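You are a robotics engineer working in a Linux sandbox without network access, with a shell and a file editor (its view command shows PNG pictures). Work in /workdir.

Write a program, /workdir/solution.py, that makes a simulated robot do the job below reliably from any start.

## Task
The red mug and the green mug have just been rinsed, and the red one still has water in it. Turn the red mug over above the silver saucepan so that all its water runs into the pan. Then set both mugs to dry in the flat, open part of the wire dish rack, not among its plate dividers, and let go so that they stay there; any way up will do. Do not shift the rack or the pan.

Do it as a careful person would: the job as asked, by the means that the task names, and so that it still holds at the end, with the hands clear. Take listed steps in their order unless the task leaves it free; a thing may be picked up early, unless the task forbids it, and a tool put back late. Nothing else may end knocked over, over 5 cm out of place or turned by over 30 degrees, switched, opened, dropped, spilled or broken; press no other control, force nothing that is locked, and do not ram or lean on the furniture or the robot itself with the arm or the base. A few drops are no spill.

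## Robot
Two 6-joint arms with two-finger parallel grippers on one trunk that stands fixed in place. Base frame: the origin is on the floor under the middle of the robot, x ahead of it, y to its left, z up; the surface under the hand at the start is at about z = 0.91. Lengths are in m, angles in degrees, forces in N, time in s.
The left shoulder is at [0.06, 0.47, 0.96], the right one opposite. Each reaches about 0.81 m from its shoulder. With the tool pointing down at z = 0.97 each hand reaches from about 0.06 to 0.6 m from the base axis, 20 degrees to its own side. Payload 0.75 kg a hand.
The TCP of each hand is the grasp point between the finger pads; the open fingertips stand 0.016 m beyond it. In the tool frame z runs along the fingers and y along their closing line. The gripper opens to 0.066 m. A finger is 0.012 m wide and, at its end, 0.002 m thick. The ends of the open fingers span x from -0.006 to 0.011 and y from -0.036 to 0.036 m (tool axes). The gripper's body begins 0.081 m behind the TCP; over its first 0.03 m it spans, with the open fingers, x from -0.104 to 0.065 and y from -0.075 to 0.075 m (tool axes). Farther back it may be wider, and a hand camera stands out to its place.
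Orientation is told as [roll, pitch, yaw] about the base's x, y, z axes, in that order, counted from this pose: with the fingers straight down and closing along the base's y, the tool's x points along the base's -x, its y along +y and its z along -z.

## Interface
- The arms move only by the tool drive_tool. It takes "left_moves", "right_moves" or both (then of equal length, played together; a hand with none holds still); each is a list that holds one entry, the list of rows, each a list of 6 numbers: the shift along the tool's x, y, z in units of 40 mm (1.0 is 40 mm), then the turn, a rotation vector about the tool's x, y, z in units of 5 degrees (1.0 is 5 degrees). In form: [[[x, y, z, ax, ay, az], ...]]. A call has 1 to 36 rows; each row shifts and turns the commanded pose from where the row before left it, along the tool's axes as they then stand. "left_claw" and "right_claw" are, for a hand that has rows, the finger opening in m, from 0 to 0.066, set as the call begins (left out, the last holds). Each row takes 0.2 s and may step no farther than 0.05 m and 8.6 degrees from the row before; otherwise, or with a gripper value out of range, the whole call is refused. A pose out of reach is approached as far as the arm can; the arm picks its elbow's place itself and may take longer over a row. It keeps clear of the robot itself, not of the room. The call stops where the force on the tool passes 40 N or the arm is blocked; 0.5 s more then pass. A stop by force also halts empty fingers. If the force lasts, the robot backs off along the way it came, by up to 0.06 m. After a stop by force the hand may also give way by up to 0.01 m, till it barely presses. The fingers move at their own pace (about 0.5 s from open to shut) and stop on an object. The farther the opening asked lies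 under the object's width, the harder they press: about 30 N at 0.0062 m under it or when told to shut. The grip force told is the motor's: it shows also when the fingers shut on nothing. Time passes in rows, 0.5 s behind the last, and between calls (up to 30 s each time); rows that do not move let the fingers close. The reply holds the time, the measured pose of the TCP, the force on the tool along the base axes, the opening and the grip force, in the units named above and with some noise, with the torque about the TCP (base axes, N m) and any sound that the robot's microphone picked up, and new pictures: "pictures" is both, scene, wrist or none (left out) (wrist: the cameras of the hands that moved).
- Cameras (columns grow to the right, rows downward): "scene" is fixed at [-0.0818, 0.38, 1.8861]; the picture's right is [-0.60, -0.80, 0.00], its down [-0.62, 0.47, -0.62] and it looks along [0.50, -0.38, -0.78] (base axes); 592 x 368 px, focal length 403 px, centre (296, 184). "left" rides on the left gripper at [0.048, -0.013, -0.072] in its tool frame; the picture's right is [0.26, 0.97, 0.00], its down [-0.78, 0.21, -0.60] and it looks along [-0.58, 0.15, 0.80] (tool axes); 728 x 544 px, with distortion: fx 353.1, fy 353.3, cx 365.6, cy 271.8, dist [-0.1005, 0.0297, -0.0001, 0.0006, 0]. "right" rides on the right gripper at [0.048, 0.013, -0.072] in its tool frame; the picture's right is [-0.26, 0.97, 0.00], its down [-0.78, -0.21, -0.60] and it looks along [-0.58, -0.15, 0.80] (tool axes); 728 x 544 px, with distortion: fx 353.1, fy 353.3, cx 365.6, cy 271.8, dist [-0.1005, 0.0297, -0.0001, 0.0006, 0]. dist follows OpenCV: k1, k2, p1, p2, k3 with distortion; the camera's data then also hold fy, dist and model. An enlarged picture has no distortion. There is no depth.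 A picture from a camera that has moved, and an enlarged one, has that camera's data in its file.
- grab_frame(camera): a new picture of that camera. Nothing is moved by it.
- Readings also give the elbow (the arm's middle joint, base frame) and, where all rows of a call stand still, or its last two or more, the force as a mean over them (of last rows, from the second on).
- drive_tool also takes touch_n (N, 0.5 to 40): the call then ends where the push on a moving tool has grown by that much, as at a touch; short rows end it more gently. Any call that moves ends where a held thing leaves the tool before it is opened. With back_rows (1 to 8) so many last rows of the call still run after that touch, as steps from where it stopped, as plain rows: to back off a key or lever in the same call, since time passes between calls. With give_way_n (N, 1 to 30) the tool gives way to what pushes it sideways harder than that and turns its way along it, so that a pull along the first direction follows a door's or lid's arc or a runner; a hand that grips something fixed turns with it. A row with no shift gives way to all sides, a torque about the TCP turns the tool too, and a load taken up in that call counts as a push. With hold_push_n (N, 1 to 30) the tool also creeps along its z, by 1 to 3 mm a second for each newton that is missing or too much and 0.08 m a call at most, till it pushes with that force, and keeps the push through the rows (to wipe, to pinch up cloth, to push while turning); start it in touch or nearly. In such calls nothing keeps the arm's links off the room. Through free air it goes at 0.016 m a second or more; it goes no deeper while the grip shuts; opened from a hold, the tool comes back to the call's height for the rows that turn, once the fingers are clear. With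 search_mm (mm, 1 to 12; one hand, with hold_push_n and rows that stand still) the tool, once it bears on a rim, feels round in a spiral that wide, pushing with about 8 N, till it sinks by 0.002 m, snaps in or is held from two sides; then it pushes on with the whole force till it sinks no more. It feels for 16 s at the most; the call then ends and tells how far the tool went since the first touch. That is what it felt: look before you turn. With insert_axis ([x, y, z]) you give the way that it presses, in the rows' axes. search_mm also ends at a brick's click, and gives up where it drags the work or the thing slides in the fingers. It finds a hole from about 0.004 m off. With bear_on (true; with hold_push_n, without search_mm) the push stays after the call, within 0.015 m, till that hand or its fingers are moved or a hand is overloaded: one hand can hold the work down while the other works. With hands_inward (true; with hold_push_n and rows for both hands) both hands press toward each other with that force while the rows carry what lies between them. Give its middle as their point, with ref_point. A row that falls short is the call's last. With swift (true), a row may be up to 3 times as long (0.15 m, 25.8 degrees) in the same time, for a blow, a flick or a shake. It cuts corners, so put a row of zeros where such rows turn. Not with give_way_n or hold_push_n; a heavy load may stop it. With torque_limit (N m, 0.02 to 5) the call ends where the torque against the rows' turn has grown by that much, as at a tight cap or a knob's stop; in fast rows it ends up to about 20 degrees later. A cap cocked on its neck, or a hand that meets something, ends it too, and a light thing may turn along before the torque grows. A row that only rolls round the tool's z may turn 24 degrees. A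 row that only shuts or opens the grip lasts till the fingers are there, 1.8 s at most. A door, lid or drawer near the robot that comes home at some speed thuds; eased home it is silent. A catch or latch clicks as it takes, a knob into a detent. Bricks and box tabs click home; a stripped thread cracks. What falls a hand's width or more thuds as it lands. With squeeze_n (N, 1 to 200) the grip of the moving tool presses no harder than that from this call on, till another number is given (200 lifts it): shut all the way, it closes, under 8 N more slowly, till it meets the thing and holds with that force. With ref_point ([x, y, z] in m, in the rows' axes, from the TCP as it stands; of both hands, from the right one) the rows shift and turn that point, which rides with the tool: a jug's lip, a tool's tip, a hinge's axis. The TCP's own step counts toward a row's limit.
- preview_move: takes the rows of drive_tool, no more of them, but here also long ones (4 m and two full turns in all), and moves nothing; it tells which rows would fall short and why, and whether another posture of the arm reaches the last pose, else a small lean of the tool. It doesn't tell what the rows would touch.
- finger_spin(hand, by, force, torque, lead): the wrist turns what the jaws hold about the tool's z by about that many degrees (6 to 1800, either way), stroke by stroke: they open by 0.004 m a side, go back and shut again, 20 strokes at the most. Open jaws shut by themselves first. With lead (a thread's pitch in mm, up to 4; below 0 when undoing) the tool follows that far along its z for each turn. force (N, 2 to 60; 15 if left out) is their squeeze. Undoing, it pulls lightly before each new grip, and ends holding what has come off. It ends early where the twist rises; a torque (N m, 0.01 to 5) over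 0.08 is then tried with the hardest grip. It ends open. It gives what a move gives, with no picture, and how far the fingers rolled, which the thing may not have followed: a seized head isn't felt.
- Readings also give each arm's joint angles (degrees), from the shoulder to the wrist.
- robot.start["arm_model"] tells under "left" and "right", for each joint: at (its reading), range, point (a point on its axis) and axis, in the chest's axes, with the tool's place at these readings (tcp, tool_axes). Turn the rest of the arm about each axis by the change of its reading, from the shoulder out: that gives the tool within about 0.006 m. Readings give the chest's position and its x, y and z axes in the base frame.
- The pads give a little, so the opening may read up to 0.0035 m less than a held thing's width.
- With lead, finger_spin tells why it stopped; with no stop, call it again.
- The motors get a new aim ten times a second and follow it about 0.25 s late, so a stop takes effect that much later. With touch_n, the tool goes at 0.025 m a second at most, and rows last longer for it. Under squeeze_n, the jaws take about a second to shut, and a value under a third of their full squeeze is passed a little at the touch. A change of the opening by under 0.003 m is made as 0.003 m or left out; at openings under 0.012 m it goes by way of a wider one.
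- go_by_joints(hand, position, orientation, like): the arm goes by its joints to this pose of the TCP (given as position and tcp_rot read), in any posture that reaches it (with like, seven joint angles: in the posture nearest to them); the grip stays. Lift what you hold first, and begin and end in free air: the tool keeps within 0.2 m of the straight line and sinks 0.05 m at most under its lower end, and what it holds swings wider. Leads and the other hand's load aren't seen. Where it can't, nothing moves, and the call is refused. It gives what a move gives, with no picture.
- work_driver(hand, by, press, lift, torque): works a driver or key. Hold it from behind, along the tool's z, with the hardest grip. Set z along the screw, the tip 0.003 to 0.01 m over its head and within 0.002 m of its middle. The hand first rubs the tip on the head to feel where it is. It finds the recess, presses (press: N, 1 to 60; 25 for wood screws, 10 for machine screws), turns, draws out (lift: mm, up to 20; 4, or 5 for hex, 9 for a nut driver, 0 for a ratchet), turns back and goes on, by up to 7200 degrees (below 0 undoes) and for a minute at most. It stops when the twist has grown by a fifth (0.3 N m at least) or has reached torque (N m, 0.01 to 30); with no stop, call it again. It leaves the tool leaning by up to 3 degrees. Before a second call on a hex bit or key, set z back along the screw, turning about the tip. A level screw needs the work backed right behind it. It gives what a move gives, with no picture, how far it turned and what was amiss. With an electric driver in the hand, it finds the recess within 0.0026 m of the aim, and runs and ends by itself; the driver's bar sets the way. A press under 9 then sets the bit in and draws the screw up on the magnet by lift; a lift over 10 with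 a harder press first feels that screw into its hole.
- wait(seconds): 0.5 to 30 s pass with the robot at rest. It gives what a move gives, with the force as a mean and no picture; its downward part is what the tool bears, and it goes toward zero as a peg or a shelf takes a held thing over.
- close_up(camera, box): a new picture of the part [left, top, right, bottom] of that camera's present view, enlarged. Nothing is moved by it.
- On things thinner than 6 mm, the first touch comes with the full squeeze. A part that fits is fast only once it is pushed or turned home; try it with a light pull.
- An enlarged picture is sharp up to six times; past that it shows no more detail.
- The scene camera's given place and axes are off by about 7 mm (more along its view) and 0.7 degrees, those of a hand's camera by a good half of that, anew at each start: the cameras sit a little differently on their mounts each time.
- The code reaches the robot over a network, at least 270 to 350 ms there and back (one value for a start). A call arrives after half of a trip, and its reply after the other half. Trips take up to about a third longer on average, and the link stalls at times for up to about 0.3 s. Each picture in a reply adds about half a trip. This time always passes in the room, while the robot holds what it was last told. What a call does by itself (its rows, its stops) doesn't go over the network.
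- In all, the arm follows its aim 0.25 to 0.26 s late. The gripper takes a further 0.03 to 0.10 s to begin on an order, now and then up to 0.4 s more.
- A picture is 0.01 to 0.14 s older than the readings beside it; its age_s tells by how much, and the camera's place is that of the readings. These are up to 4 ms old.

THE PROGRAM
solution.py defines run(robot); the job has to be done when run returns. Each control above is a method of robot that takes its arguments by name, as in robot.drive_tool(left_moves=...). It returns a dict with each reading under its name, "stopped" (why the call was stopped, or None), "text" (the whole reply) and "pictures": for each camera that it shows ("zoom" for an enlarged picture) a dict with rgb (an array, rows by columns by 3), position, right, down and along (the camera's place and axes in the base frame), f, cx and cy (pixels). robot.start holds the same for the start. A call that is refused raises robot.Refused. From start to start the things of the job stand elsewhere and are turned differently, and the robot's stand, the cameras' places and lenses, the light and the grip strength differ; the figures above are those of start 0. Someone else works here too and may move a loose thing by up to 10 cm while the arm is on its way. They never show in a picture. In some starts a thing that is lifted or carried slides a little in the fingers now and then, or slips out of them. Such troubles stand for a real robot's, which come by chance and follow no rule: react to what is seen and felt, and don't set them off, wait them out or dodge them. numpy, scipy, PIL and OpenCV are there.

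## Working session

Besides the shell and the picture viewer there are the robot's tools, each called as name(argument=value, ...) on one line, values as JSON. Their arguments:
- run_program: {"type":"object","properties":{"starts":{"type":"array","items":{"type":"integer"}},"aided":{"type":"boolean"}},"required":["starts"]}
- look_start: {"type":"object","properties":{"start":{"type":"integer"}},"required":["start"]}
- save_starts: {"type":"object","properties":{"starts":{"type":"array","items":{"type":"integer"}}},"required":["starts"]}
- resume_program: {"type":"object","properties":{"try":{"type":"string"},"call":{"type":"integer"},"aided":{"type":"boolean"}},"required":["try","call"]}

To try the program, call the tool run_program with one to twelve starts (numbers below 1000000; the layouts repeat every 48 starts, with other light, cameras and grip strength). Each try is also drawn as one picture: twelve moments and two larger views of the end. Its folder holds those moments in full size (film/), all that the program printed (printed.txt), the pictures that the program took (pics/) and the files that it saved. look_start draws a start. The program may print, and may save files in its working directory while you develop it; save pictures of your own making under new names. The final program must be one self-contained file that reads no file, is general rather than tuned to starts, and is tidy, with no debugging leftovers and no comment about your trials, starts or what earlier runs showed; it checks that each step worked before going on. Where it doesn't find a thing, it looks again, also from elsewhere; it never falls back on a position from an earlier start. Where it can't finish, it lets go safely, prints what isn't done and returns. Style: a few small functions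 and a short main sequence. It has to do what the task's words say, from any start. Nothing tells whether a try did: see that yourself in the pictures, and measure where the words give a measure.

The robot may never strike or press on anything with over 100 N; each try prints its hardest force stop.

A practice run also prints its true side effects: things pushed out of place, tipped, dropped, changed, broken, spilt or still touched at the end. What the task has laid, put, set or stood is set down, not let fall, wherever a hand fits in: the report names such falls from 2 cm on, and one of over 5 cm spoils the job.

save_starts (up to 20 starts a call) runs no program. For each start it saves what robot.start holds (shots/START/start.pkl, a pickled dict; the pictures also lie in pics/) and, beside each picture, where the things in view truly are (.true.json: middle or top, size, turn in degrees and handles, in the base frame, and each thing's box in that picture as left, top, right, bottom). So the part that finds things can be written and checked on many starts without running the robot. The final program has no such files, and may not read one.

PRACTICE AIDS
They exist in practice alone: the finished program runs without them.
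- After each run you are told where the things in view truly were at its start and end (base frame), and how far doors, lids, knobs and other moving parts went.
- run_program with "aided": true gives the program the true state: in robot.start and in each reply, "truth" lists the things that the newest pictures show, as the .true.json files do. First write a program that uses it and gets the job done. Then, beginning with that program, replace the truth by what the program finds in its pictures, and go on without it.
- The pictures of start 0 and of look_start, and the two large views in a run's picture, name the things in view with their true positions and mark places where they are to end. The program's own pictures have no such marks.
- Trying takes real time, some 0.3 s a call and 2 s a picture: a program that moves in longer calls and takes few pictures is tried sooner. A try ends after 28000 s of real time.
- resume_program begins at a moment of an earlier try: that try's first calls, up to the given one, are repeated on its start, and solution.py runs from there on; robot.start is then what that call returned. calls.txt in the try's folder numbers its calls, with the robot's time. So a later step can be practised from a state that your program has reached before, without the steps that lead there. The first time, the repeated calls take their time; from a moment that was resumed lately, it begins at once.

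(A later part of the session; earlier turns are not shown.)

run_program(starts=[10,46,38,14,43,12,39,9,40,22,31,47], aided=true)

```text
start 10: the program ran to its end; ended at 643 s after 257 calls; force stops 0; side effects: red mug was dropped, not set down; mug was let fall 15 cm into its place; picture: runs/018_start10/film.png
truly, at the start (base frame, m): mug middle [0.531, 0.031, 0.957], turned 12.0 degrees; saucepan middle [0.762, -0.174, 0.977], turned -9.0 degrees; dish rack top [0.737, 0.2, 0.934], turned -90.0 degrees; mug middle [0.564, 0.176, 0.957], turned 4.0 degrees; mug middle [0.58, -0.768, 0.957], turned -90.0 degrees
truly, at the end (base frame, m): mug middle [0.498, 0.12, 0.941], turned -163.0 degrees; saucepan middle [0.762, -0.174, 0.977], turned -9.0 degrees; dish rack top [0.737, 0.2, 0.934], turned -90.0 degrees; mug middle [0.734, 0.345, 0.981], turned 20.0 degrees
truly, parts that move: dishwasher program dial turns from 0 (shut) to 240 (open) degrees: 0 at the start, 0 to 0 on the way, 0 at the end; crockery cupboard drawer slides from 0 (shut) to 487 (open) mm: 0 at the start, 0 to 0 on the way, 0 at the end

start 46: the program ran to its end; ended at 422 s after 171 calls; force stops 13, the hardest at 40 N; side effects: none; picture: runs/018_start46/film.png
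truly, at the start (base frame, m): mug middle [0.421, -0.084, 0.957], turned -158.0 degrees; saucepan middle [0.632, -0.255, 0.977], turned 177.0 degrees; mug middle [0.375, 0.266, 0.957], turned 91.0 degrees; tumbler middle [0.65, -0.475, 0.956], turned -90.0 degrees; mug middle [0.66, -0.61, 0.957], turned -120.0 degrees
truly, at the end (base frame, m): mug middle [0.659, 0.09, 0.981], turned -30.0 degrees; saucepan middle [0.632, -0.255, 0.977], turned 177.0 degrees; dish rack top [0.637, 0.1, 0.934], turned -90.0 degrees; mug middle [0.652, 0.239, 0.981], turned 43.0 degrees
truly, parts that move: dishwasher program dial turns from 0 (shut) to 240 (open) degrees: 0 at the start, 0 to 0 on the way, 0 at the end; crockery cupboard drawer slides from 0 (shut) to 487 (open) mm: 0 at the start, 0 to 0 on the way, 0 at the end

start 38: the program ran to its end; ended at 386 s after 163 calls; force stops 1, the hardest at 40 N; side effects: none; picture: runs/018_start38/film.png
truly, at the start (base frame, m): mug middle [0.483, 0.018, 0.957], turned -110.0 degrees; saucepan middle [0.561, -0.252, 0.977], turned -175.0 degrees; dish rack top [0.687, 0.15, 0.934], turned -90.0 degrees; mug middle [0.465, 0.242, 0.957], turned -112.0 degrees
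truly, at the end (base frame, m): mug middle [0.705, 0.164, 0.981], turned -51.0 degrees; saucepan middle [0.561, -0.252, 0.977], turned -175.0 degrees; dish rack top [0.687, 0.15, 0.934], turned -90.0 degrees; mug middle [0.701, 0.281, 0.981], turned -48.0 degrees
truly, parts that move: dishwasher program dial turns from 0 (shut) to 240 (open) degrees: 0 at the start, 0 to 0 on the way, 0 at the end; crockery cupboard drawer slides from 0 (shut) to 487 (open) mm: 0 at the start, 0 to 0 on the way, 0 at the end

start 14: the program ran to its end; ended at 619 s after 251 calls; force stops 2, the hardest at 40 N; side effects: red mug was dropped, not set down; picture: runs/018_start14/film.png
truly, at the start (base frame, m): mug middle [0.381, -0.042, 0.957], turned -36.0 degrees; saucepan middle [0.462, -0.236, 0.977], turned 173.0 degrees; dish rack top [0.755, 0.188, 0.934], turned 85.0 degrees; mug middle [0.346, 0.198, 0.957], turned -17.0 degrees; tumbler middle [0.6, -0.475, 0.956], turned -90.0 degrees; mug middle [0.61, -0.61, 0.957], turned -120.0 degrees
truly, at the end (base frame, m): saucepan middle [0.462, -0.236, 0.977], turned 173.0 degrees; dish rack top [0.755, 0.188, 0.934], turned 85.0 degrees; mug middle [0.75, 0.33, 0.981], turned -17.0 degrees; mug middle [0.43, -0.868, 0.957], turned -90.0 degrees
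truly, parts that move: soap dispenser pump slides from 0 (shut) to 13 (open) mm: -0 at the start, -0 to -0 on the way, -0 at the end

start 43: the program ran to its end; ended at 417 s after 163 calls; force stops 0; side effects: none; picture: runs/018_start43/film.png
truly, at the start (base frame, m): mug middle [0.343, 0.094, 0.957], turned -12.0 degrees; saucepan middle [0.684, -0.185, 0.977], turned 6.0 degrees; dish rack top [0.751, 0.184, 0.934], turned 97.0 degrees; mug middle [0.364, 0.252, 0.957], turned -48.0 degrees; tumbler middle [0.6, -0.425, 0.956], turned -90.0 degrees; mug middle [0.61, -0.56, 0.957], turned -120.0 degrees; mug middle [0.43, -0.818, 0.957], turned -90.0 degrees
truly, at the end (base frame, m): mug middle [0.737, 0.234, 0.981], turned 38.0 degrees; saucepan middle [0.684, -0.185, 0.977], turned 6.0 degrees; dish rack top [0.751, 0.184, 0.934], turned 97.0 degrees; mug middle [0.726, 0.331, 0.981], turned 27.0 degrees; mug middle [0.43, -0.818, 0.957], turned -90.0 degrees
truly, parts that move: crockery cupboard drawer slides from 0 (shut) to 487 (open) mm: 0 at the start, 0 to 0 on the way, 0 at the end; soap dispenser pump slides from 0 (shut) to 13 (open) mm: -0 at the start, -0 to -0 on the way, -0 at the end

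start 12: the program ran to its end; ended at 367 s after 152 calls; force stops 0; side effects: none; picture: runs/018_start12/film.png
truly, at the start (base frame, m): mug middle [0.361, -0.196, 0.957], turned -177.0 degrees; saucepan middle [0.652, -0.3, 0.977], turned 0.0 degrees; dish rack top [0.587, 0.05, 0.934], turned -90.0 degrees; mug middle [0.402, 0.173, 0.957], turned -1.0 degrees; tumbler middle [0.6, -0.525, 0.956], turned -90.0 degrees; mug middle [0.61, -0.66, 0.957], turned -120.0 degrees
truly, at the end (base frame, m): mug middle [0.588, 0.029, 0.981], turned -94.0 degrees; saucepan middle [0.652, -0.3, 0.977], turned 0.0 degrees; mug middle [0.6, 0.137, 0.981], turned -32.0 degrees; mug middle [0.43, -0.918, 0.957], turned -90.0 degrees

start 39: the program ran to its end; ended at 367 s after 155 calls; force stops 0; side effects: none; picture: runs/018_start39/film.png
truly, at the start (base frame, m): mug middle [0.372, -0.161, 0.957], turned -83.0 degrees; saucepan middle [0.652, -0.25, 0.977], turned 0.0 degrees; dish rack top [0.587, 0.1, 0.934], turned -90.0 degrees; mug middle [0.336, 0.019, 0.957], turned 103.0 degrees; tumbler middle [0.6, -0.475, 0.956], turned -90.0 degrees; mug middle [0.61, -0.61, 0.957], turned -120.0 degrees
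truly, at the end (base frame, m): mug middle [0.593, 0.089, 0.981], turned -45.0 degrees; saucepan middle [0.652, -0.25, 0.977], turned 0.0 degrees; mug middle [0.596, 0.246, 0.981], turned 135.0 degrees; mug middle [0.43, -0.868, 0.957], turned -90.0 degrees

start 9: the program ran to its end; ended at 381 s after 162 calls; force stops 0; side effects: none; picture: runs/018_start9/film.png
truly, at the start (base frame, m): mug middle [0.382, 0.001, 0.957], turned -166.0 degrees; saucepan middle [0.547, -0.223, 0.977], turned -2.0 degrees; dish rack top [0.587, 0.2, 0.934], turned -90.0 degrees; mug middle [0.408, 0.319, 0.957], turned 79.0 degrees; mug middle [0.43, -0.768, 0.957], turned -90.0 degrees; mug middle [0.61, -0.51, 0.957], turned -120.0 degrees; tumbler middle [0.6, -0.375, 0.956], turned -90.0 degrees; teapot lid middle [0.65, -0.724, 1.039], turned -90.0 degrees; crockery cupboard drawer middle [0.54, -0.545, 0.785], slid to 0.0 (shut 0.0, open 0.487)
truly, at the end (base frame, m): mug middle [0.591, 0.161, 0.981], turned -107.0 degrees; saucepan middle [0.547, -0.223, 0.977], turned -2.0 degrees; dish rack top [0.587, 0.2, 0.934], turned -90.0 degrees; mug middle [0.599, 0.329, 0.981], turned 45.0 degrees; mug middle [0.43, -0.768, 0.957], turned -90.0 degrees
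truly, parts that move: crockery cupboard drawer slides from 0 (shut) to 487 (open) mm: 0 at the start, 0 to 0 on the way, 0 at the end; kettle switch turns from 0 (shut) to 14 (open) degrees: 0 at the start, 0 to 0 on the way, 0 at the end

start 40: the program ran to its end; ended at 392 s after 156 calls; force stops 0; side effects: none; picture: runs/018_start40/film.png
truly, at the start (base frame, m): mug middle [0.331, -0.078, 0.957], turned -47.0 degrees; saucepan middle [0.514, -0.298, 0.977], turned -11.0 degrees; dish rack top [0.552, 0.064, 0.934], turned -87.0 degrees; mug middle [0.312, 0.133, 0.957], turned -143.0 degrees; tumbler middle [0.55, -0.475, 0.956], turned -90.0 degrees; mug middle [0.56, -0.61, 0.957], turned -120.0 degrees; mug middle [0.38, -0.868, 0.957], turned -90.0 degrees
truly, at the end (base frame, m): mug middle [0.563, 0.024, 0.981], turned -56.0 degrees; saucepan middle [0.514, -0.298, 0.977], turned -11.0 degrees; mug middle [0.553, 0.159, 0.981], turned -96.0 degrees; mug middle [0.38, -0.868, 0.957], turned -90.0 degrees
truly, parts that move: tap spout turns from -42 (shut) to 42 (open) degrees: 0 at the start, 0 to 0 on the way, 0 at the end

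start 22: the program ran to its end; ended at 376 s after 154 calls; force stops 0; side effects: none; picture: runs/018_start22/film.png
truly, at the start (base frame, m): mug middle [0.386, -0.002, 0.957], turned -60.0 degrees; saucepan middle [0.655, -0.266, 0.977], turned -6.0 degrees; dish rack top [0.645, 0.202, 0.934], turned -89.0 degrees; mug middle [0.432, 0.264, 0.957], turned -117.0 degrees; tumbler middle [0.65, -0.425, 0.956], turned -90.0 degrees; mug middle [0.66, -0.56, 0.957], turned -120.0 degrees; mug middle [0.48, -0.818, 0.957], turned -90.0 degrees
truly, at the end (base frame, m): mug middle [0.65, 0.167, 0.981], turned -51.0 degrees; saucepan middle [0.655, -0.266, 0.977], turned -6.0 degrees; dish rack top [0.645, 0.202, 0.934], turned -89.0 degrees; mug middle [0.652, 0.289, 0.981], turned -67.0 degrees; mug middle [0.48, -0.818, 0.957], turned -90.0 degrees
truly, parts that move: crockery cupboard drawer slides from 0 (shut) to 487 (open) mm: 0 at the start, 0 to 0 on the way, 0 at the end

start 31: the program ran to its end; ended at 162 s after 52 calls; force stops 0; side effects: red mug is still touched; picture: runs/018_start31/film.png
truly, at the start (base frame, m): mug middle [0.305, 0.125, 0.957], turned -122.0 degrees; saucepan middle [0.449, -0.163, 0.977], turned 163.0 degrees; dish rack top [0.537, 0.2, 0.934], turned -90.0 degrees; mug middle [0.37, 0.29, 0.957], turned -134.0 degrees; mug middle [0.56, -0.51, 0.957], turned -120.0 degrees; tumbler middle [0.55, -0.375, 0.956], turned -90.0 degrees; mug middle [0.38, -0.768, 0.957], turned -90.0 degrees; teapot lid middle [0.6, -0.724, 1.039], turned -90.0 degrees; teapot middle [0.6, -0.72, 0.969], turned -90.0 degrees
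truly, at the end (base frame, m): mug middle [0.518, -0.241, 1.113], turned 168.0 degrees; saucepan middle [0.449, -0.163, 0.977], turned 163.0 degrees; dish rack top [0.537, 0.2, 0.934], turned -90.0 degrees; mug middle [0.37, 0.29, 0.957], turned -134.0 degrees; tumbler middle [0.55, -0.375, 0.956], turned -90.0 degrees; mug middle [0.56, -0.51, 0.957], turned -120.0 degrees; measuring jug middle [0.71, -0.46, 0.982], turned -110.0 degrees; milk jug middle [0.715, -0.63, 0.96], turned 0.0 degrees

start 47: the program ran to its end; ended at 387 s after 145 calls; force stops 0; side effects: none; picture: runs/018_start47/film.png
truly, at the start (base frame, m): mug middle [0.373, -0.146, 0.957], turned -37.0 degrees; saucepan middle [0.681, -0.214, 0.977], turned -4.0 degrees; dish rack top [0.601, 0.219, 0.934], turned -93.0 degrees; mug middle [0.34, 0.27, 0.957], turned 14.0 degrees; tumbler middle [0.6, -0.425, 0.956], turned -90.0 degrees; mug middle [0.61, -0.56, 0.957], turned -120.0 degrees; mug middle [0.43, -0.818, 0.957], turned -90.0 degrees
truly, at the end (base frame, m): mug middle [0.606, 0.176, 0.981], turned -49.0 degrees; saucepan middle [0.681, -0.214, 0.977], turned -4.0 degrees; dish rack top [0.601, 0.219, 0.934], turned -93.0 degrees; mug middle [0.617, 0.34, 0.981], turned 71.0 degrees; mug middle [0.43, -0.818, 0.957], turned -90.0 degrees
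truly, parts that move: crockery cupboard drawer slides from 0 (shut) to 487 (open) mm: 0 at the start, 0 to 0 on the way, 0 at the end
```

```bash
cd /workdir; ls; ls runs | tail -20; wc -l src/*.py; cat dev/tail.py
```

```text
dev
montage.py
old
pics
runs
shots
solution.py
src
start0
v
012_start29
012_start6
013_start40
014_start40
017_start0
017_start1
017_start10
017_start45
018_start10
018_start12
018_start14
018_start22
018_start31
018_start38
018_start39
018_start40
018_start43
018_start46
018_start47
018_start9
  107 src/a_geometry.py
  292 src/b_vision.py
  154 src/c_arm.py
  164 src/d_plan.py
  112 src/e_kitchen.py
  192 src/f_job.py
 1021 total


import pickle,builtins,time,traceback
_out=open('out.txt','w')
LOG=[]
def now(): return next((r['t'] for n,k,r in LOG[::-1] if 't' in r),0)
def print(*a,**k): builtins.print(f'[{len(LOG)-1} {now():.0f}]',*a,file=_out,flush=True,**k)
np.set_printoptions(suppress=True,linewidth=200,precision=3)
def d6(A,B):
    s=untwist(inv(A)@B); return np.r_[s[:3]*1000,np.degrees(s[3:])].round(1)
def pz(T): return None if T is None else f'({T[0,3]:.3f} {T[1,3]:.3f} {T[2,3]:.3f} h{heading(T):.0f} t{tilt(T):.0f})'
def TRUTH(name,T):
    tr=next((r['truth'] for n,k,r in LOG[::-1] if r.get('truth')),None)
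    if not tr or T is None: return ''
    if name==RACK: c=[upright(*o['top'][:2],o['yaw'])@shift(0,0.083) for o in tr if o['name']=='dish rack' and 'top' in o]; return 'T'+pz(c[0]) if c else ''
    if name==PAN: c=[upright(*o['centre'][:2],o['yaw'])@shift(-0.0825) for o in tr if o['name']=='saucepan']; return 'T'+pz(c[0]) if c else ''
    c=sorted([o for o in tr if o['name']=='mug'],key=lambda o:norm(np.array(o['centre'])-apply(T,[0.019,0,0.047])[0]))
    if not c: return ''
    o=c[0]; return 'T'+pz(upright(*o['centre'][:2],o['yaw'],o['centre'][2]-0.0475)@shift(-0.019))+f" tilt{o['tilt']}"
class Proxy:
    def __init__(s,r): s.r=r; s.start=r.start; s.Refused=r.Refused; LOG.append(('start',{},r.start))
    def __getattr__(s,n):
        def call(**k):
            r=getattr(s.r,n)(**k); LOG.append((n,k,r))
            if 'sound' in r['text'] or 'heard' in r['text']: print('SOUND',[l for l in r['text'].split('\n') if 'sound' in l or 'heard' in l])
            if r.get('stopped') or 'out of reach' in r['text']: print('STOP',r.get('stopped'),[l[:150] for l in r['text'].split('\n') if 'reach' in l])
            return r
        return call
def trace(owner,name,after=None,before=None):
    f=globals()[name] if owner is None else getattr(owner,name)
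    def g(*a,**k):
        if before: before(*a,**k)
        r=f(*a,**k)
        if after: after(r,*a,**k)
        return r
    if owner is None: globals()[name]=g
    else: setattr(owner,name,g)
N={}
def _fo(r,*a):
    if r[1]>=N.get('m',(0,0))[0]: N['m']=r[1:]
def note():
    s=' '.join(f'{k}={v}' for k,v in N.items()); N.clear(); return s
trace(None,'fit_outline',_fo)
trace(None,'fit_rack',lambda r,*a:N.update(rack=round(float(r[0]),2)))
trace(None,'search_pan',lambda r,*a:N.update(pan=round(float(r[1].max()),2),at=r[0][r[1].argmax()][:2,3]))
trace(Kitchen,'locate',lambda r,s,name,v,near,span:print('locate',name,span,pz(r),TRUTH(name,r if r is not None else near),note()))
trace(Arm,'correct',lambda r,s,e:print('align',s.side,(e*1000).round(),note()))
trace(None,'confirm',None,lambda name,e,s,w:print('  confirm',None if s is None else ((s@shift(z=MUG_H)-e@shift(z=MUG_H))[:3,3]*1000).round(1),pz(s),note()))
def tip(g):
    g=turn('z',-heading(g@DOWN))@g; p=apply(g,[0.0025,0,0.016])[0]; return f'tip(lean {np.degrees(np.arctan2(g[0,2],-g[2,2])):.0f} t {p[0]*1000:.1f} r {p[1]*1000:.1f} z {p[2]*1000:.1f})'
def _mg0(arm): N['old']=arm.grasp
def _mg(r,arm):
    old=N.pop('old'); m=arm.tool@inv(arm.grasp); print('  grasp slid %.1f'%(r*1000),tip(old),tip(arm.grasp),'w',arm.width,pz(m),TRUTH(arm.load,m),note())
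trace(None,'measure_grasp',_mg,_mg0)
_optimise=optimise
def optimise(rate,bounds,count,needed=0.0):
    best=_optimise(rate,bounds,count,-99); margins,cost=rate(*best[:,None,None]); least=np.array([m.min() for m in margins])
    if len(bounds)>3: print('plan',least.round(1),best.round(2),'%.2f'%cost[0,0])
    return best if least.min()>needed else None
trace(None,'lower',lambda r,arm,spot:print('  lowered',((arm.tool-spot)[:3,3]*1000).round(1),((arm.tool-arm.aim)[:3,3]*1000).round(1),arm.reply[arm.side+'_wrist_force'],pz(arm.tool@inv(arm.grasp))))
for _n in ('pick_up','pour','put_down'): trace(None,_n,None,lambda arm,*a,_n=_n:print('==',_n,arm.side))
_run=run
def run(robot):
    t=time.process_time()
    try: globals().get('experiment',_run)(Proxy(robot))
    except Exception: print(traceback.format_exc()); raise
    finally: print('END cpu %.0f'%(time.process_time()-t)); pickle.dump(LOG,open('log.pkl','wb'))
```

```bash
cd /workdir; cat src/a_geometry.py src/b_vision.py
```

```text
"""Empty the red mug into the saucepan, then stand the red and the green mug in the dish rack.

Poses are 4 x 4 matrices in the base frame; lengths are in metres and angles in degrees.
"""
from collections import namedtuple
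from functools import partial

import cv2
import numpy as np
from scipy.ndimage import distance_transform_edt, map_coordinates
from scipy.spatial.transform import Rotation

RED, GREEN, PAN, RACK = "red mug", "green mug", "saucepan", "dish rack"
COUNTER = 0.91
MUG_R, MUG_H, MUG_WALL = 0.039, 0.095, 0.004
PAN_R, PAN_H = 0.09, 0.105
RACK_FLOOR, RACK_FLAT = 0.024, -0.08

inv, norm, random = np.linalg.inv, np.linalg.norm, np.random.default_rng(0)


class Setback(Exception):
    """A step went wrong; a new attempt may put it right."""


# ---------------------------------------------------------------- geometry

def shift(x=0.0, y=0.0, z=0.0):
    pose = np.tile(np.eye(4), np.broadcast(x, y, z).shape + (1, 1))
    pose[..., 0, 3], pose[..., 1, 3], pose[..., 2, 3] = x, y, z
    return pose


def turn(axis, angle):
    i, j = {"x": (1, 2), "y": (2, 0), "z": (0, 1)}[axis]
    angle = np.radians(angle)
    pose = np.tile(np.eye(4), np.shape(angle) + (1, 1))
    pose[..., i, i] = pose[..., j, j] = np.cos(angle)
    pose[..., j, i], pose[..., i, j] = np.sin(angle), -np.sin(angle)
    return pose


def twist(step):
    """The pose for a shift and a rotation vector in radians."""
    pose = shift(*step.T[:3])
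    pose[..., :3, :3] = Rotation.from_rotvec(step[..., 3:]).as_matrix()
    return pose


def untwist(pose):
    return np.r_[pose[:3, 3], Rotation.from_matrix(pose[:3, :3]).as_rotvec()]


def apply(pose, points):
    return np.asarray(points) @ np.swapaxes(pose[..., :3, :3], -1, -2) + pose[..., None, :3, 3]


def heading(pose):
    return np.degrees(np.arctan2(pose[..., 1, 0], pose[..., 0, 0]))


def tilt(pose):
    return np.degrees(np.arccos(np.clip(pose[..., 2, 2], -1, 1)))


def upright(x, y, yaw=0.0, z=COUNTER):
    return shift(x, y, z) @ turn("z", yaw)


def apart(a, b):
    """The distance between two places, seen from above."""
    return norm((a - b)[..., :2, 3], axis=-1)


def wrap(angle):
    return (angle + 180) % 360 - 180


def ring(radius, z, angles):
    angles = np.radians(angles)
    return np.stack(np.broadcast_arrays(radius * np.cos(angles), radius * np.sin(angles), z), -1)


def segment(a, b, spacing):
    return np.linspace(a, b, int(np.linalg.norm(np.subtract(b, a)) / spacing) + 2)


def breed(cost, bounds, count):
    """Search the box `bounds` for the row of least cost by breeding the best trials."""
    low, high = np.array(bounds, float).T
    trials = random.uniform(low, high, (4 * count, len(low)))
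    for spread in np.geomspace(0.2, 0.01, 12):
        best = trials[np.argsort(cost(trials))[:60]]
        trials = np.tile(best, (count // 60, 1))
        trials[60:] = np.clip(trials[60:] + spread * (high - low) * random.normal(size=trials[60:].shape), low, high)
    return best[0]


def peaks(poses, scores, count, spacing):
    """The best rated poses, each at least `spacing` from the others."""
    best = []
    for _ in range(count):
        best.append(poses[scores.argmax()])
        scores = np.where(apart(poses, best[-1]) < spacing, -1, scores)
    return best


# ---------------------------------------------------------------- pictures

class View:
    """A picture together with the camera that took it."""

    def __init__(self, picture, offset=0.0):
        self.rgb = picture["rgb"].astype(np.float32)
        self.eye = np.add(picture["position"], offset)
        self.axes = np.array([picture["right"], picture["down"], picture["along"]])
        self.pose = np.vstack([np.c_[self.axes.T, self.eye], [0, 0, 0, 1]])
        self.focal = np.array([picture["f"], picture.get("fy", picture["f"])])
        self.middle = np.array([picture["cx"], picture["cy"]]) - 0.5
        self.dist = picture.get("dist", np.zeros(5))

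    def project(self, points):
        ray = (points - self.eye) @ self.axes.T
        flat = ray[..., :2] / np.maximum(ray[..., 2:], 1e-3)
        r2 = np.minimum((flat ** 2).sum(-1, keepdims=True), 4)
        return self.middle + self.focal * flat * (1 + self.dist[0] * r2 + self.dist[1] * r2 ** 2)

    def shows(self, points):
        pixels = self.project(points)
        return ((pixels >= 0) & (pixels < self.rgb.shape[1::-1])).all(-1)

    def sample(self, image, points):
        return lookup(image, self.project(points))

    def scale(self, pose):
        """Pixels per metre at that place."""
        return self.focal[0] / norm(pose[:3, 3] - self.eye)


def lookup(image, pixels):
    return map_coordinates(image, [pixels[..., 1], pixels[..., 0]], order=1)


def blur(image, sigma):
    return cv2.GaussianBlur(image, (0, 0), sigma)


def floor_grid(near, span, step):
    """Points around the pose `near` and at its height, rows along y and columns along x."""
    offsets = np.arange(-span, span + step / 2, step)
    return near[:3, 3] + np.stack(np.broadcast_arrays(offsets, offsets[:, None], 0.0), -1)


def fit_outline(view, respond, outline, pose, slack, reaches):
    """Move `pose` till its outline lies on the picture's features.

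    outline(eye) gives points, their tangents and a point on the inner side of each, in the thing's
    frame; respond(pixels) rates the pixels of short lines across the outline; slack is how far the
    pose is expected to be off (x, y, z, then degrees about them). Returns the pose, and the numbers
    of outline points that were matched and that lie in the picture.
    """
    prior, weight = pose, 1 / np.r_[slack[:3], np.radians(slack[3:])] ** 2
    for reach in reaches:
        points, tangents, inner = outline(apply(inv(pose), view.eye)[0])
        seen = view.shows(apply(pose, points))
        points, tangents, inner = points[seen], tangents[seen], inner[seen]
        if len(points) < 10:
            return prior, 0, len(points)
        pixels = view.project(apply(pose, points))
        along = view.project(apply(pose, points + 1e-4 * tangents)) - pixels
        across = along[:, ::-1] * [1, -1] / (norm(along, axis=1, keepdims=True) + 1e-9)
        across *= np.where(((view.project(apply(pose, inner)) - pixels) * across).sum(1) < 0, -1, 1)[:, None]
        steps = np.arange(-reach, reach + 0.1, 0.25)
        response = respond(pixels[:, None] + steps[:, None] * across[:, None], across[:, None])
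        best = (response * (1 - 0.3 * (steps / reach) ** 2)).argmax(1)
        offset, strength = steps[best], np.clip(response[np.arange(len(best)), best], 0, 1)
        strength = strength * (np.abs(offset) < reach) * (strength > 0.3)
        slopes = np.stack([((view.project(apply(pose @ twist(1e-5 * axis), points)) - pixels) * across).sum(1) / 1e-5
                           for axis in np.eye(6)], 1)
        step, drift = np.zeros(6), untwist(inv(prior) @ pose)
        for width in np.geomspace(reach, max(reach / 4, 0.7), 5):
            trust = 0.1 * strength / (1 + ((offset - slopes @ step) / width) ** 2) ** 2
            step = np.linalg.solve(slopes.T * trust @ slopes + np.diag(weight), slopes.T @ (trust * offset) - weight * drift)
        pose = pose @ twist(step)
    return pose, int(((strength > 0) & (np.abs(offset - slopes @ step) < 1.5)).sum()), len(points)


def onto_plane(view, pose, height, level):
    """Slide a pose along the line of sight till it stands on `level`; `height` is its best seen height."""
    ray = apply(pose, [0, 0, height])[0] - view.eye
    x, y, _ = view.eye + ray * (level + height - view.eye[2]) / ray[2]
    return upright(x, y, heading(pose), level)


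# ---------------------------------------------------------------- mugs

HANDLE = np.array([[0.040, 0, 0.079], [0.050, 0, 0.081], [0.060, 0, 0.079], [0.068, 0, 0.072], [0.072, 0, 0.063],
                   [0.072, 0, 0.053], [0.068, 0, 0.043], [0.060, 0, 0.034], [0.050, 0, 0.028], [0.040, 0, 0.025]])
LIP_R, LIP_Z, FOOT_R, FOOT_Z = 0.0372, 0.0948, 0.038, 0.004


def glaze(view, name):
    """How much each pixel looks like the mug's outside, from 0 to 1."""
    r, g, b = np.moveaxis(blur(view.rgb, 0.7), 2, 0)
    if name == RED:
        return np.clip(((r - np.maximum(g, b)) / (r + g + 25) - 0.10) / 0.22, 0, 1)
    return np.clip(((g - np.maximum(r, b)) / (r + g + 25) + 0.01) / 0.11, 0, 1)


def mug_outline(eye):
    facing = np.degrees(np.arctan2(eye[1], eye[0]))
    half = np.degrees(np.arccos(min(1, MUG_R / np.hypot(*eye[:2]))))
    curves = []
    for radius, z, angles, inward in (
            (LIP_R, LIP_Z, np.arange(0, 360, 4), (0.002, 0)),
            (MUG_R - 0.0003, MUG_H - 0.001, np.arange(half + 5, 355 - half, 5), (-0.002, 0)),
            (FOOT_R, FOOT_Z, np.arange(8 - half, half - 8, 5), (0, 0.005))):
        angles = angles + facing
        curves.append([ring(radius, z, angles), ring(1, 0, angles + 90), ring(radius + inward[0], z + inward[1], angles)])
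    heights = np.linspace(0.01, MUG_H - 0.005, 28)
    for angle in (facing - half, facing + half) if half > 20 else ():
        curves.append([ring(MUG_R, heights, angle), ring(0, 1 + 0 * heights, angle), ring(MUG_R - 0.005, heights, angle)])
    return [np.vstack(part) for part in zip(*curves)]


def fit_mug(view, name, starts, slack, share=0.25):
    """The best fit of the mug's outline from these starts; None if less than `share` of it is found."""
    image, scale = glaze(view, name), view.scale(starts[0] @ shift(z=MUG_H))
    reaches = [max(2.5, scale * metres) for metres in (0.008, 0.006, 0.004, 0.003, 0.002, 0.0015, 0.001, 0.001)]

    def respond(pixels, across):
        return (lookup(image, pixels + across) - lookup(image, pixels - across)) / 0.6

    fits = [fit_outline(view, respond, mug_outline, start, slack, reaches) for start in starts]
    pose, matched, total = max(fits, key=lambda fit: fit[1])
    return pose if matched > share * max(total, 120) else None


def search_mug(view, near, span, name):
    """Poses around `near`, and how much each shows a coloured wall under a pale opening."""
    image, light = glaze(view, name), view.rgb.min(2)
    grid = floor_grid(near, span, 0.005).reshape(-1, 3)
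    toward = view.eye - grid
    poses = shift(*grid.T) @ turn("z", np.degrees(np.arctan2(toward[:, 1], toward[:, 0])))
    wall = np.vstack([ring(MUG_R, z, np.arange(-50, 51, 25)) for z in (0.03, 0.055, 0.075, 0.088)])
    opening = ring(0.024, MUG_H, np.arange(0, 360, 45))
    beside = np.vstack([ring(MUG_R + 0.012, z, [-90, 90]) for z in (0.04, 0.065, 0.09)])
    wall, opening, beside = (apply(poses, part) for part in (wall, opening, beside))
    coloured = view.sample(image, wall).sum(1) / np.maximum(view.shows(wall).sum(1), 12)
    pale = (np.clip(view.sample(light, opening) / 50, 0, 1) * (1 - view.sample(image, opening))).mean(1)
    return poses, coloured * pale * (1 - view.sample(image, beside).mean(1))


def aim_handle(view, name, pose, known):
    """Turn a mug's pose about its axis so that x points to the handle; in doubt, toward the heading `known`."""
    image, lit = glaze(view, name), (view.rgb.max(2) > 45).astype(np.float32)
    yaws = np.arange(0, 360, 2.0)
    bar = np.vstack([segment(a, b, 0.004) + [0, side, 0] for a, b in zip(HANDLE, HANDLE[1:]) for side in (-0.004, 0.004)])
    points = apply(turn("z", yaws), bar)
    sight = apply(inv(pose), view.eye)[0] - points
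    free = np.ones(points.shape[:2], bool)
    for z in np.linspace(0, MUG_H, 20):
        crossing = points + sight * (z - points[..., 2:]) / sight[..., 2:]
        free &= np.hypot(crossing[..., 0], crossing[..., 1]) > MUG_R + 0.002
    points = apply(pose, points.reshape(-1, 3)).reshape(points.shape)
    coloured = view.sample(image, points)
    score = ((coloured - 0.4 * np.maximum(coloured, view.sample(lit, points))) * free).mean(1)
    score = np.convolve(np.r_[score[-2:], score, score[:2]], np.ones(5) / 5, "valid")
    return pose @ turn("z", yaws[np.argmax(score + 0.02 * np.cos(np.radians(yaws + heading(pose) - known)))])


def locate_mug(view, near, span, name):
    """The mug's pose, with x toward its handle; None if it isn't there."""
    pose = fit_mug(view, name, peaks(*search_mug(view, near, span, name), 4, 0.02) + [near], [0.02, 0.02, 0.02, 3, 3, 0.01])
    return None if pose is None else aim_handle(view, name, pose, heading(near))


# ---------------------------------------------------------------- saucepan

PAN_HANDLE = segment([0.10, 0, 0.098], [0.25, 0, 0.128], 0.01)


def edge_field(view, near):
    """The cosine and sine of twice the gradient's direction; 0 where there is no clear edge."""
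    sigma = max(0.6, 0.001 * view.scale(near))
    gy, gx = np.gradient(blur(np.log(view.rgb.mean(2) + 15), sigma) * sigma / 0.02)
    cosine, sine, energy = (blur(part, max(0.6, 0.002 * view.scale(near))) for part in (gx ** 2 - gy ** 2, 2 * gx * gy, gx ** 2 + gy ** 2))
    return cosine / (1 + energy), sine / (1 + energy)


def edge_match(view, field, points, tangents):
    """From 1 where the picture has an edge along the tangent to -1 where it has one across it."""
    pixels = view.project(points)
    along = view.project(points + 1e-3 * tangents) - pixels
    twice = 2 * np.arctan2(along[..., 1], along[..., 0])
    return -lookup(field[0], pixels) * np.cos(twice) - lookup(field[1], pixels) * np.sin(twice)


def search_pan(view, near, span):
    """Poses around `near`, and how much each shows a colourless round rim of the pan's size."""
    field, angles = edge_field(view, near), np.arange(0, 360, 7.5)
    grid = floor_grid(near, span, 0.004).reshape(-1, 1, 3)
    rim = edge_match(view, field, grid + ring(PAN_R - 0.0025, PAN_H, angles), ring(1, 0, angles + 90))
    chroma = (view.rgb.max(2) - view.rgb.min(2)) / (view.rgb.max(2) + 20)
    tinted = view.sample(chroma, grid + ring(0.06, PAN_H, angles[::4])).mean(1)
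    return shift(*grid[:, 0].T), rim.mean(1) - np.maximum(tinted - 0.25, 0)


def locate_pan(view, near, span):
    """The pan's pose, with x toward its handle; None if it isn't there."""
    poses, scores = search_pan(view, near, span)
    poses = poses[scores.argmax()] @ turn("z", np.arange(0, 360, 1.0))
    bar = np.vstack([PAN_HANDLE + [0, y, 0] for y in np.linspace(-0.009, 0.009, 7)])
    match = edge_match(view, edge_field(view, near), apply(poses, bar), poses[:, None, :3, 0])
    return poses[match.mean(1).argmax()] if scores.max() > 0.58 else None


# ---------------------------------------------------------------- dish rack
# Its frame: x along the long side, y from the flat part toward the plate dividers.

def rack_wires():
    wires = []
    for x, y, z in ((0.206, 0.1565, 0.122), (0.204, 0.1555, 0.0735), (0.200, 0.151, 0.022)):
        wires += [([0.025 - x, s * y, z], [x - 0.025, s * y, z]) for s in (-1, 1)]
        wires += [([s * x, 0.025 - y, z], [s * x, y - 0.025, z]) for s in (-1, 1)]
    wires += [([x, -0.135, 0.022], [x, 0.135, 0.022]) for x in (*np.linspace(-0.1735, 0.0945, 10), 0.144, 0.1735)]
    wires += [([-0.19, y, 0.0195], [0.19, y, 0.0195]) for y in (-0.0875, -0.003, 0.0995)]
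    wires += [([x, 0.012, 0.097], [x, 0.088, 0.097]) for x in np.linspace(-0.167, 0.101, 10)]
    return np.array(wires)


def wire_points(spacing):
    runs = [segment(a, b, spacing) for a, b in rack_wires()]
    return np.vstack(runs), np.vstack([np.tile((run[-1] - run[0]) / norm(run[-1] - run[0]), (len(run), 1)) for run in runs])


def wire_field(view, near):
    """Thin lines that are greyer than the warm counter around them, from -1 to 1."""
    sigma = max(0.7, 0.0015 * view.scale(near))
    cool = (view.rgb[..., 2] - view.rgb[..., 0]) / (view.rgb[..., 2] + view.rgb[..., 0] + 20)
    line = blur(cool, sigma) - blur(cool, 2.5 * sigma)
    return np.tanh(line / np.sqrt(blur(line ** 2, 6 * sigma) + 0.003 ** 2))


def search_rack(view, near, span):
    """Poses around `near`, each with the yaw at which the wires match best, and that match."""
    step, margin = 0.003, 88
    image, points = wire_field(view, near), wire_points(step)[0]
    grid = floor_grid(near, span + margin * step, step)
    layers = np.round(points[:, 2] / 0.01)
    plans = {layer: view.sample(image, grid + [0, 0, points[layers == layer, 2].mean()]) for layer in set(layers)}
    best, best_yaw = -1.0, 0.0
    for yaw in np.arange(0, 360, 1.5):
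        cells = np.round(apply(turn("z", yaw), points) / step).astype(int) + margin
        score = 0
        for layer, plan in plans.items():
            stencil = np.zeros((2 * margin + 1,) * 2, np.float32)
            stencil[cells[layers == layer, 1], cells[layers == layer, 0]] = 1 / len(points)
            score = score + cv2.matchTemplate(plan, stencil, cv2.TM_CCORR)
        best, best_yaw = np.maximum(score, best), np.where(score > best, yaw, best_yaw)
    x, y, z = grid[margin:-margin, margin:-margin].reshape(-1, 3).T
    return upright(x, y, best_yaw.ravel(), z), best.ravel()


def fit_rack(view, starts):
    """The best fit from these starts, or from a wire or half a turn beside it. Returns its match and pose."""
    image, (points, tangents) = wire_field(view, starts[0]), wire_points(0.008)
    reaches = [max(2, view.scale(starts[0]) * metres) for metres in (0.008, 0.006, 0.005, 0.004, 0.003, 0.003)]
    best = -1, None
    for _ in range(5):
        before = best[0]
        for start in starts:
            pose = fit_outline(view, lambda pixels, _: lookup(image, pixels), lambda _: (points, tangents, points),
                               start, [0.025, 0.025, 0.025, 2, 2, 2], reaches)[0]
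            wires = apply(pose, points)
            match = view.sample(image, wires).sum() / max(view.shows(wires).sum(), 0.6 * len(points))
            best = (match, pose) if match > best[0] else best
        if best[0] < before + 0.01:
            break
        starts = [*best[1] @ shift([-0.06, -0.03, 0, 0.03, 0.06]), *best[1] @ turn("z", 180) @ shift([0, 0.012])]
    return best


def locate_rack(view, near, span):
    """The rack's pose; None if it isn't there."""
    match, pose = fit_rack(view, peaks(*search_rack(view, near, span), 8, 0.012))
    return pose if match > 0.48 else None


def track_rack(view, rack):
    """Where a hand's camera, which may point several degrees beside its readings, sees the rack; None if nowhere."""
    image, points = blur(wire_field(view, rack), 1.5), wire_points(0.02)[0]

    def poses(steps):
        return shift(*view.eye) @ twist(steps) @ shift(*-view.eye) @ rack

    step = breed(lambda steps: -view.sample(image, apply(poses(steps), points)).mean(1), [(-0.035, 0.035)] * 3 + [(-0.11, 0.11)] * 3, 1800)
    match, pose = fit_rack(view, [poses(step)])
    return pose if match > 0.42 else None
```

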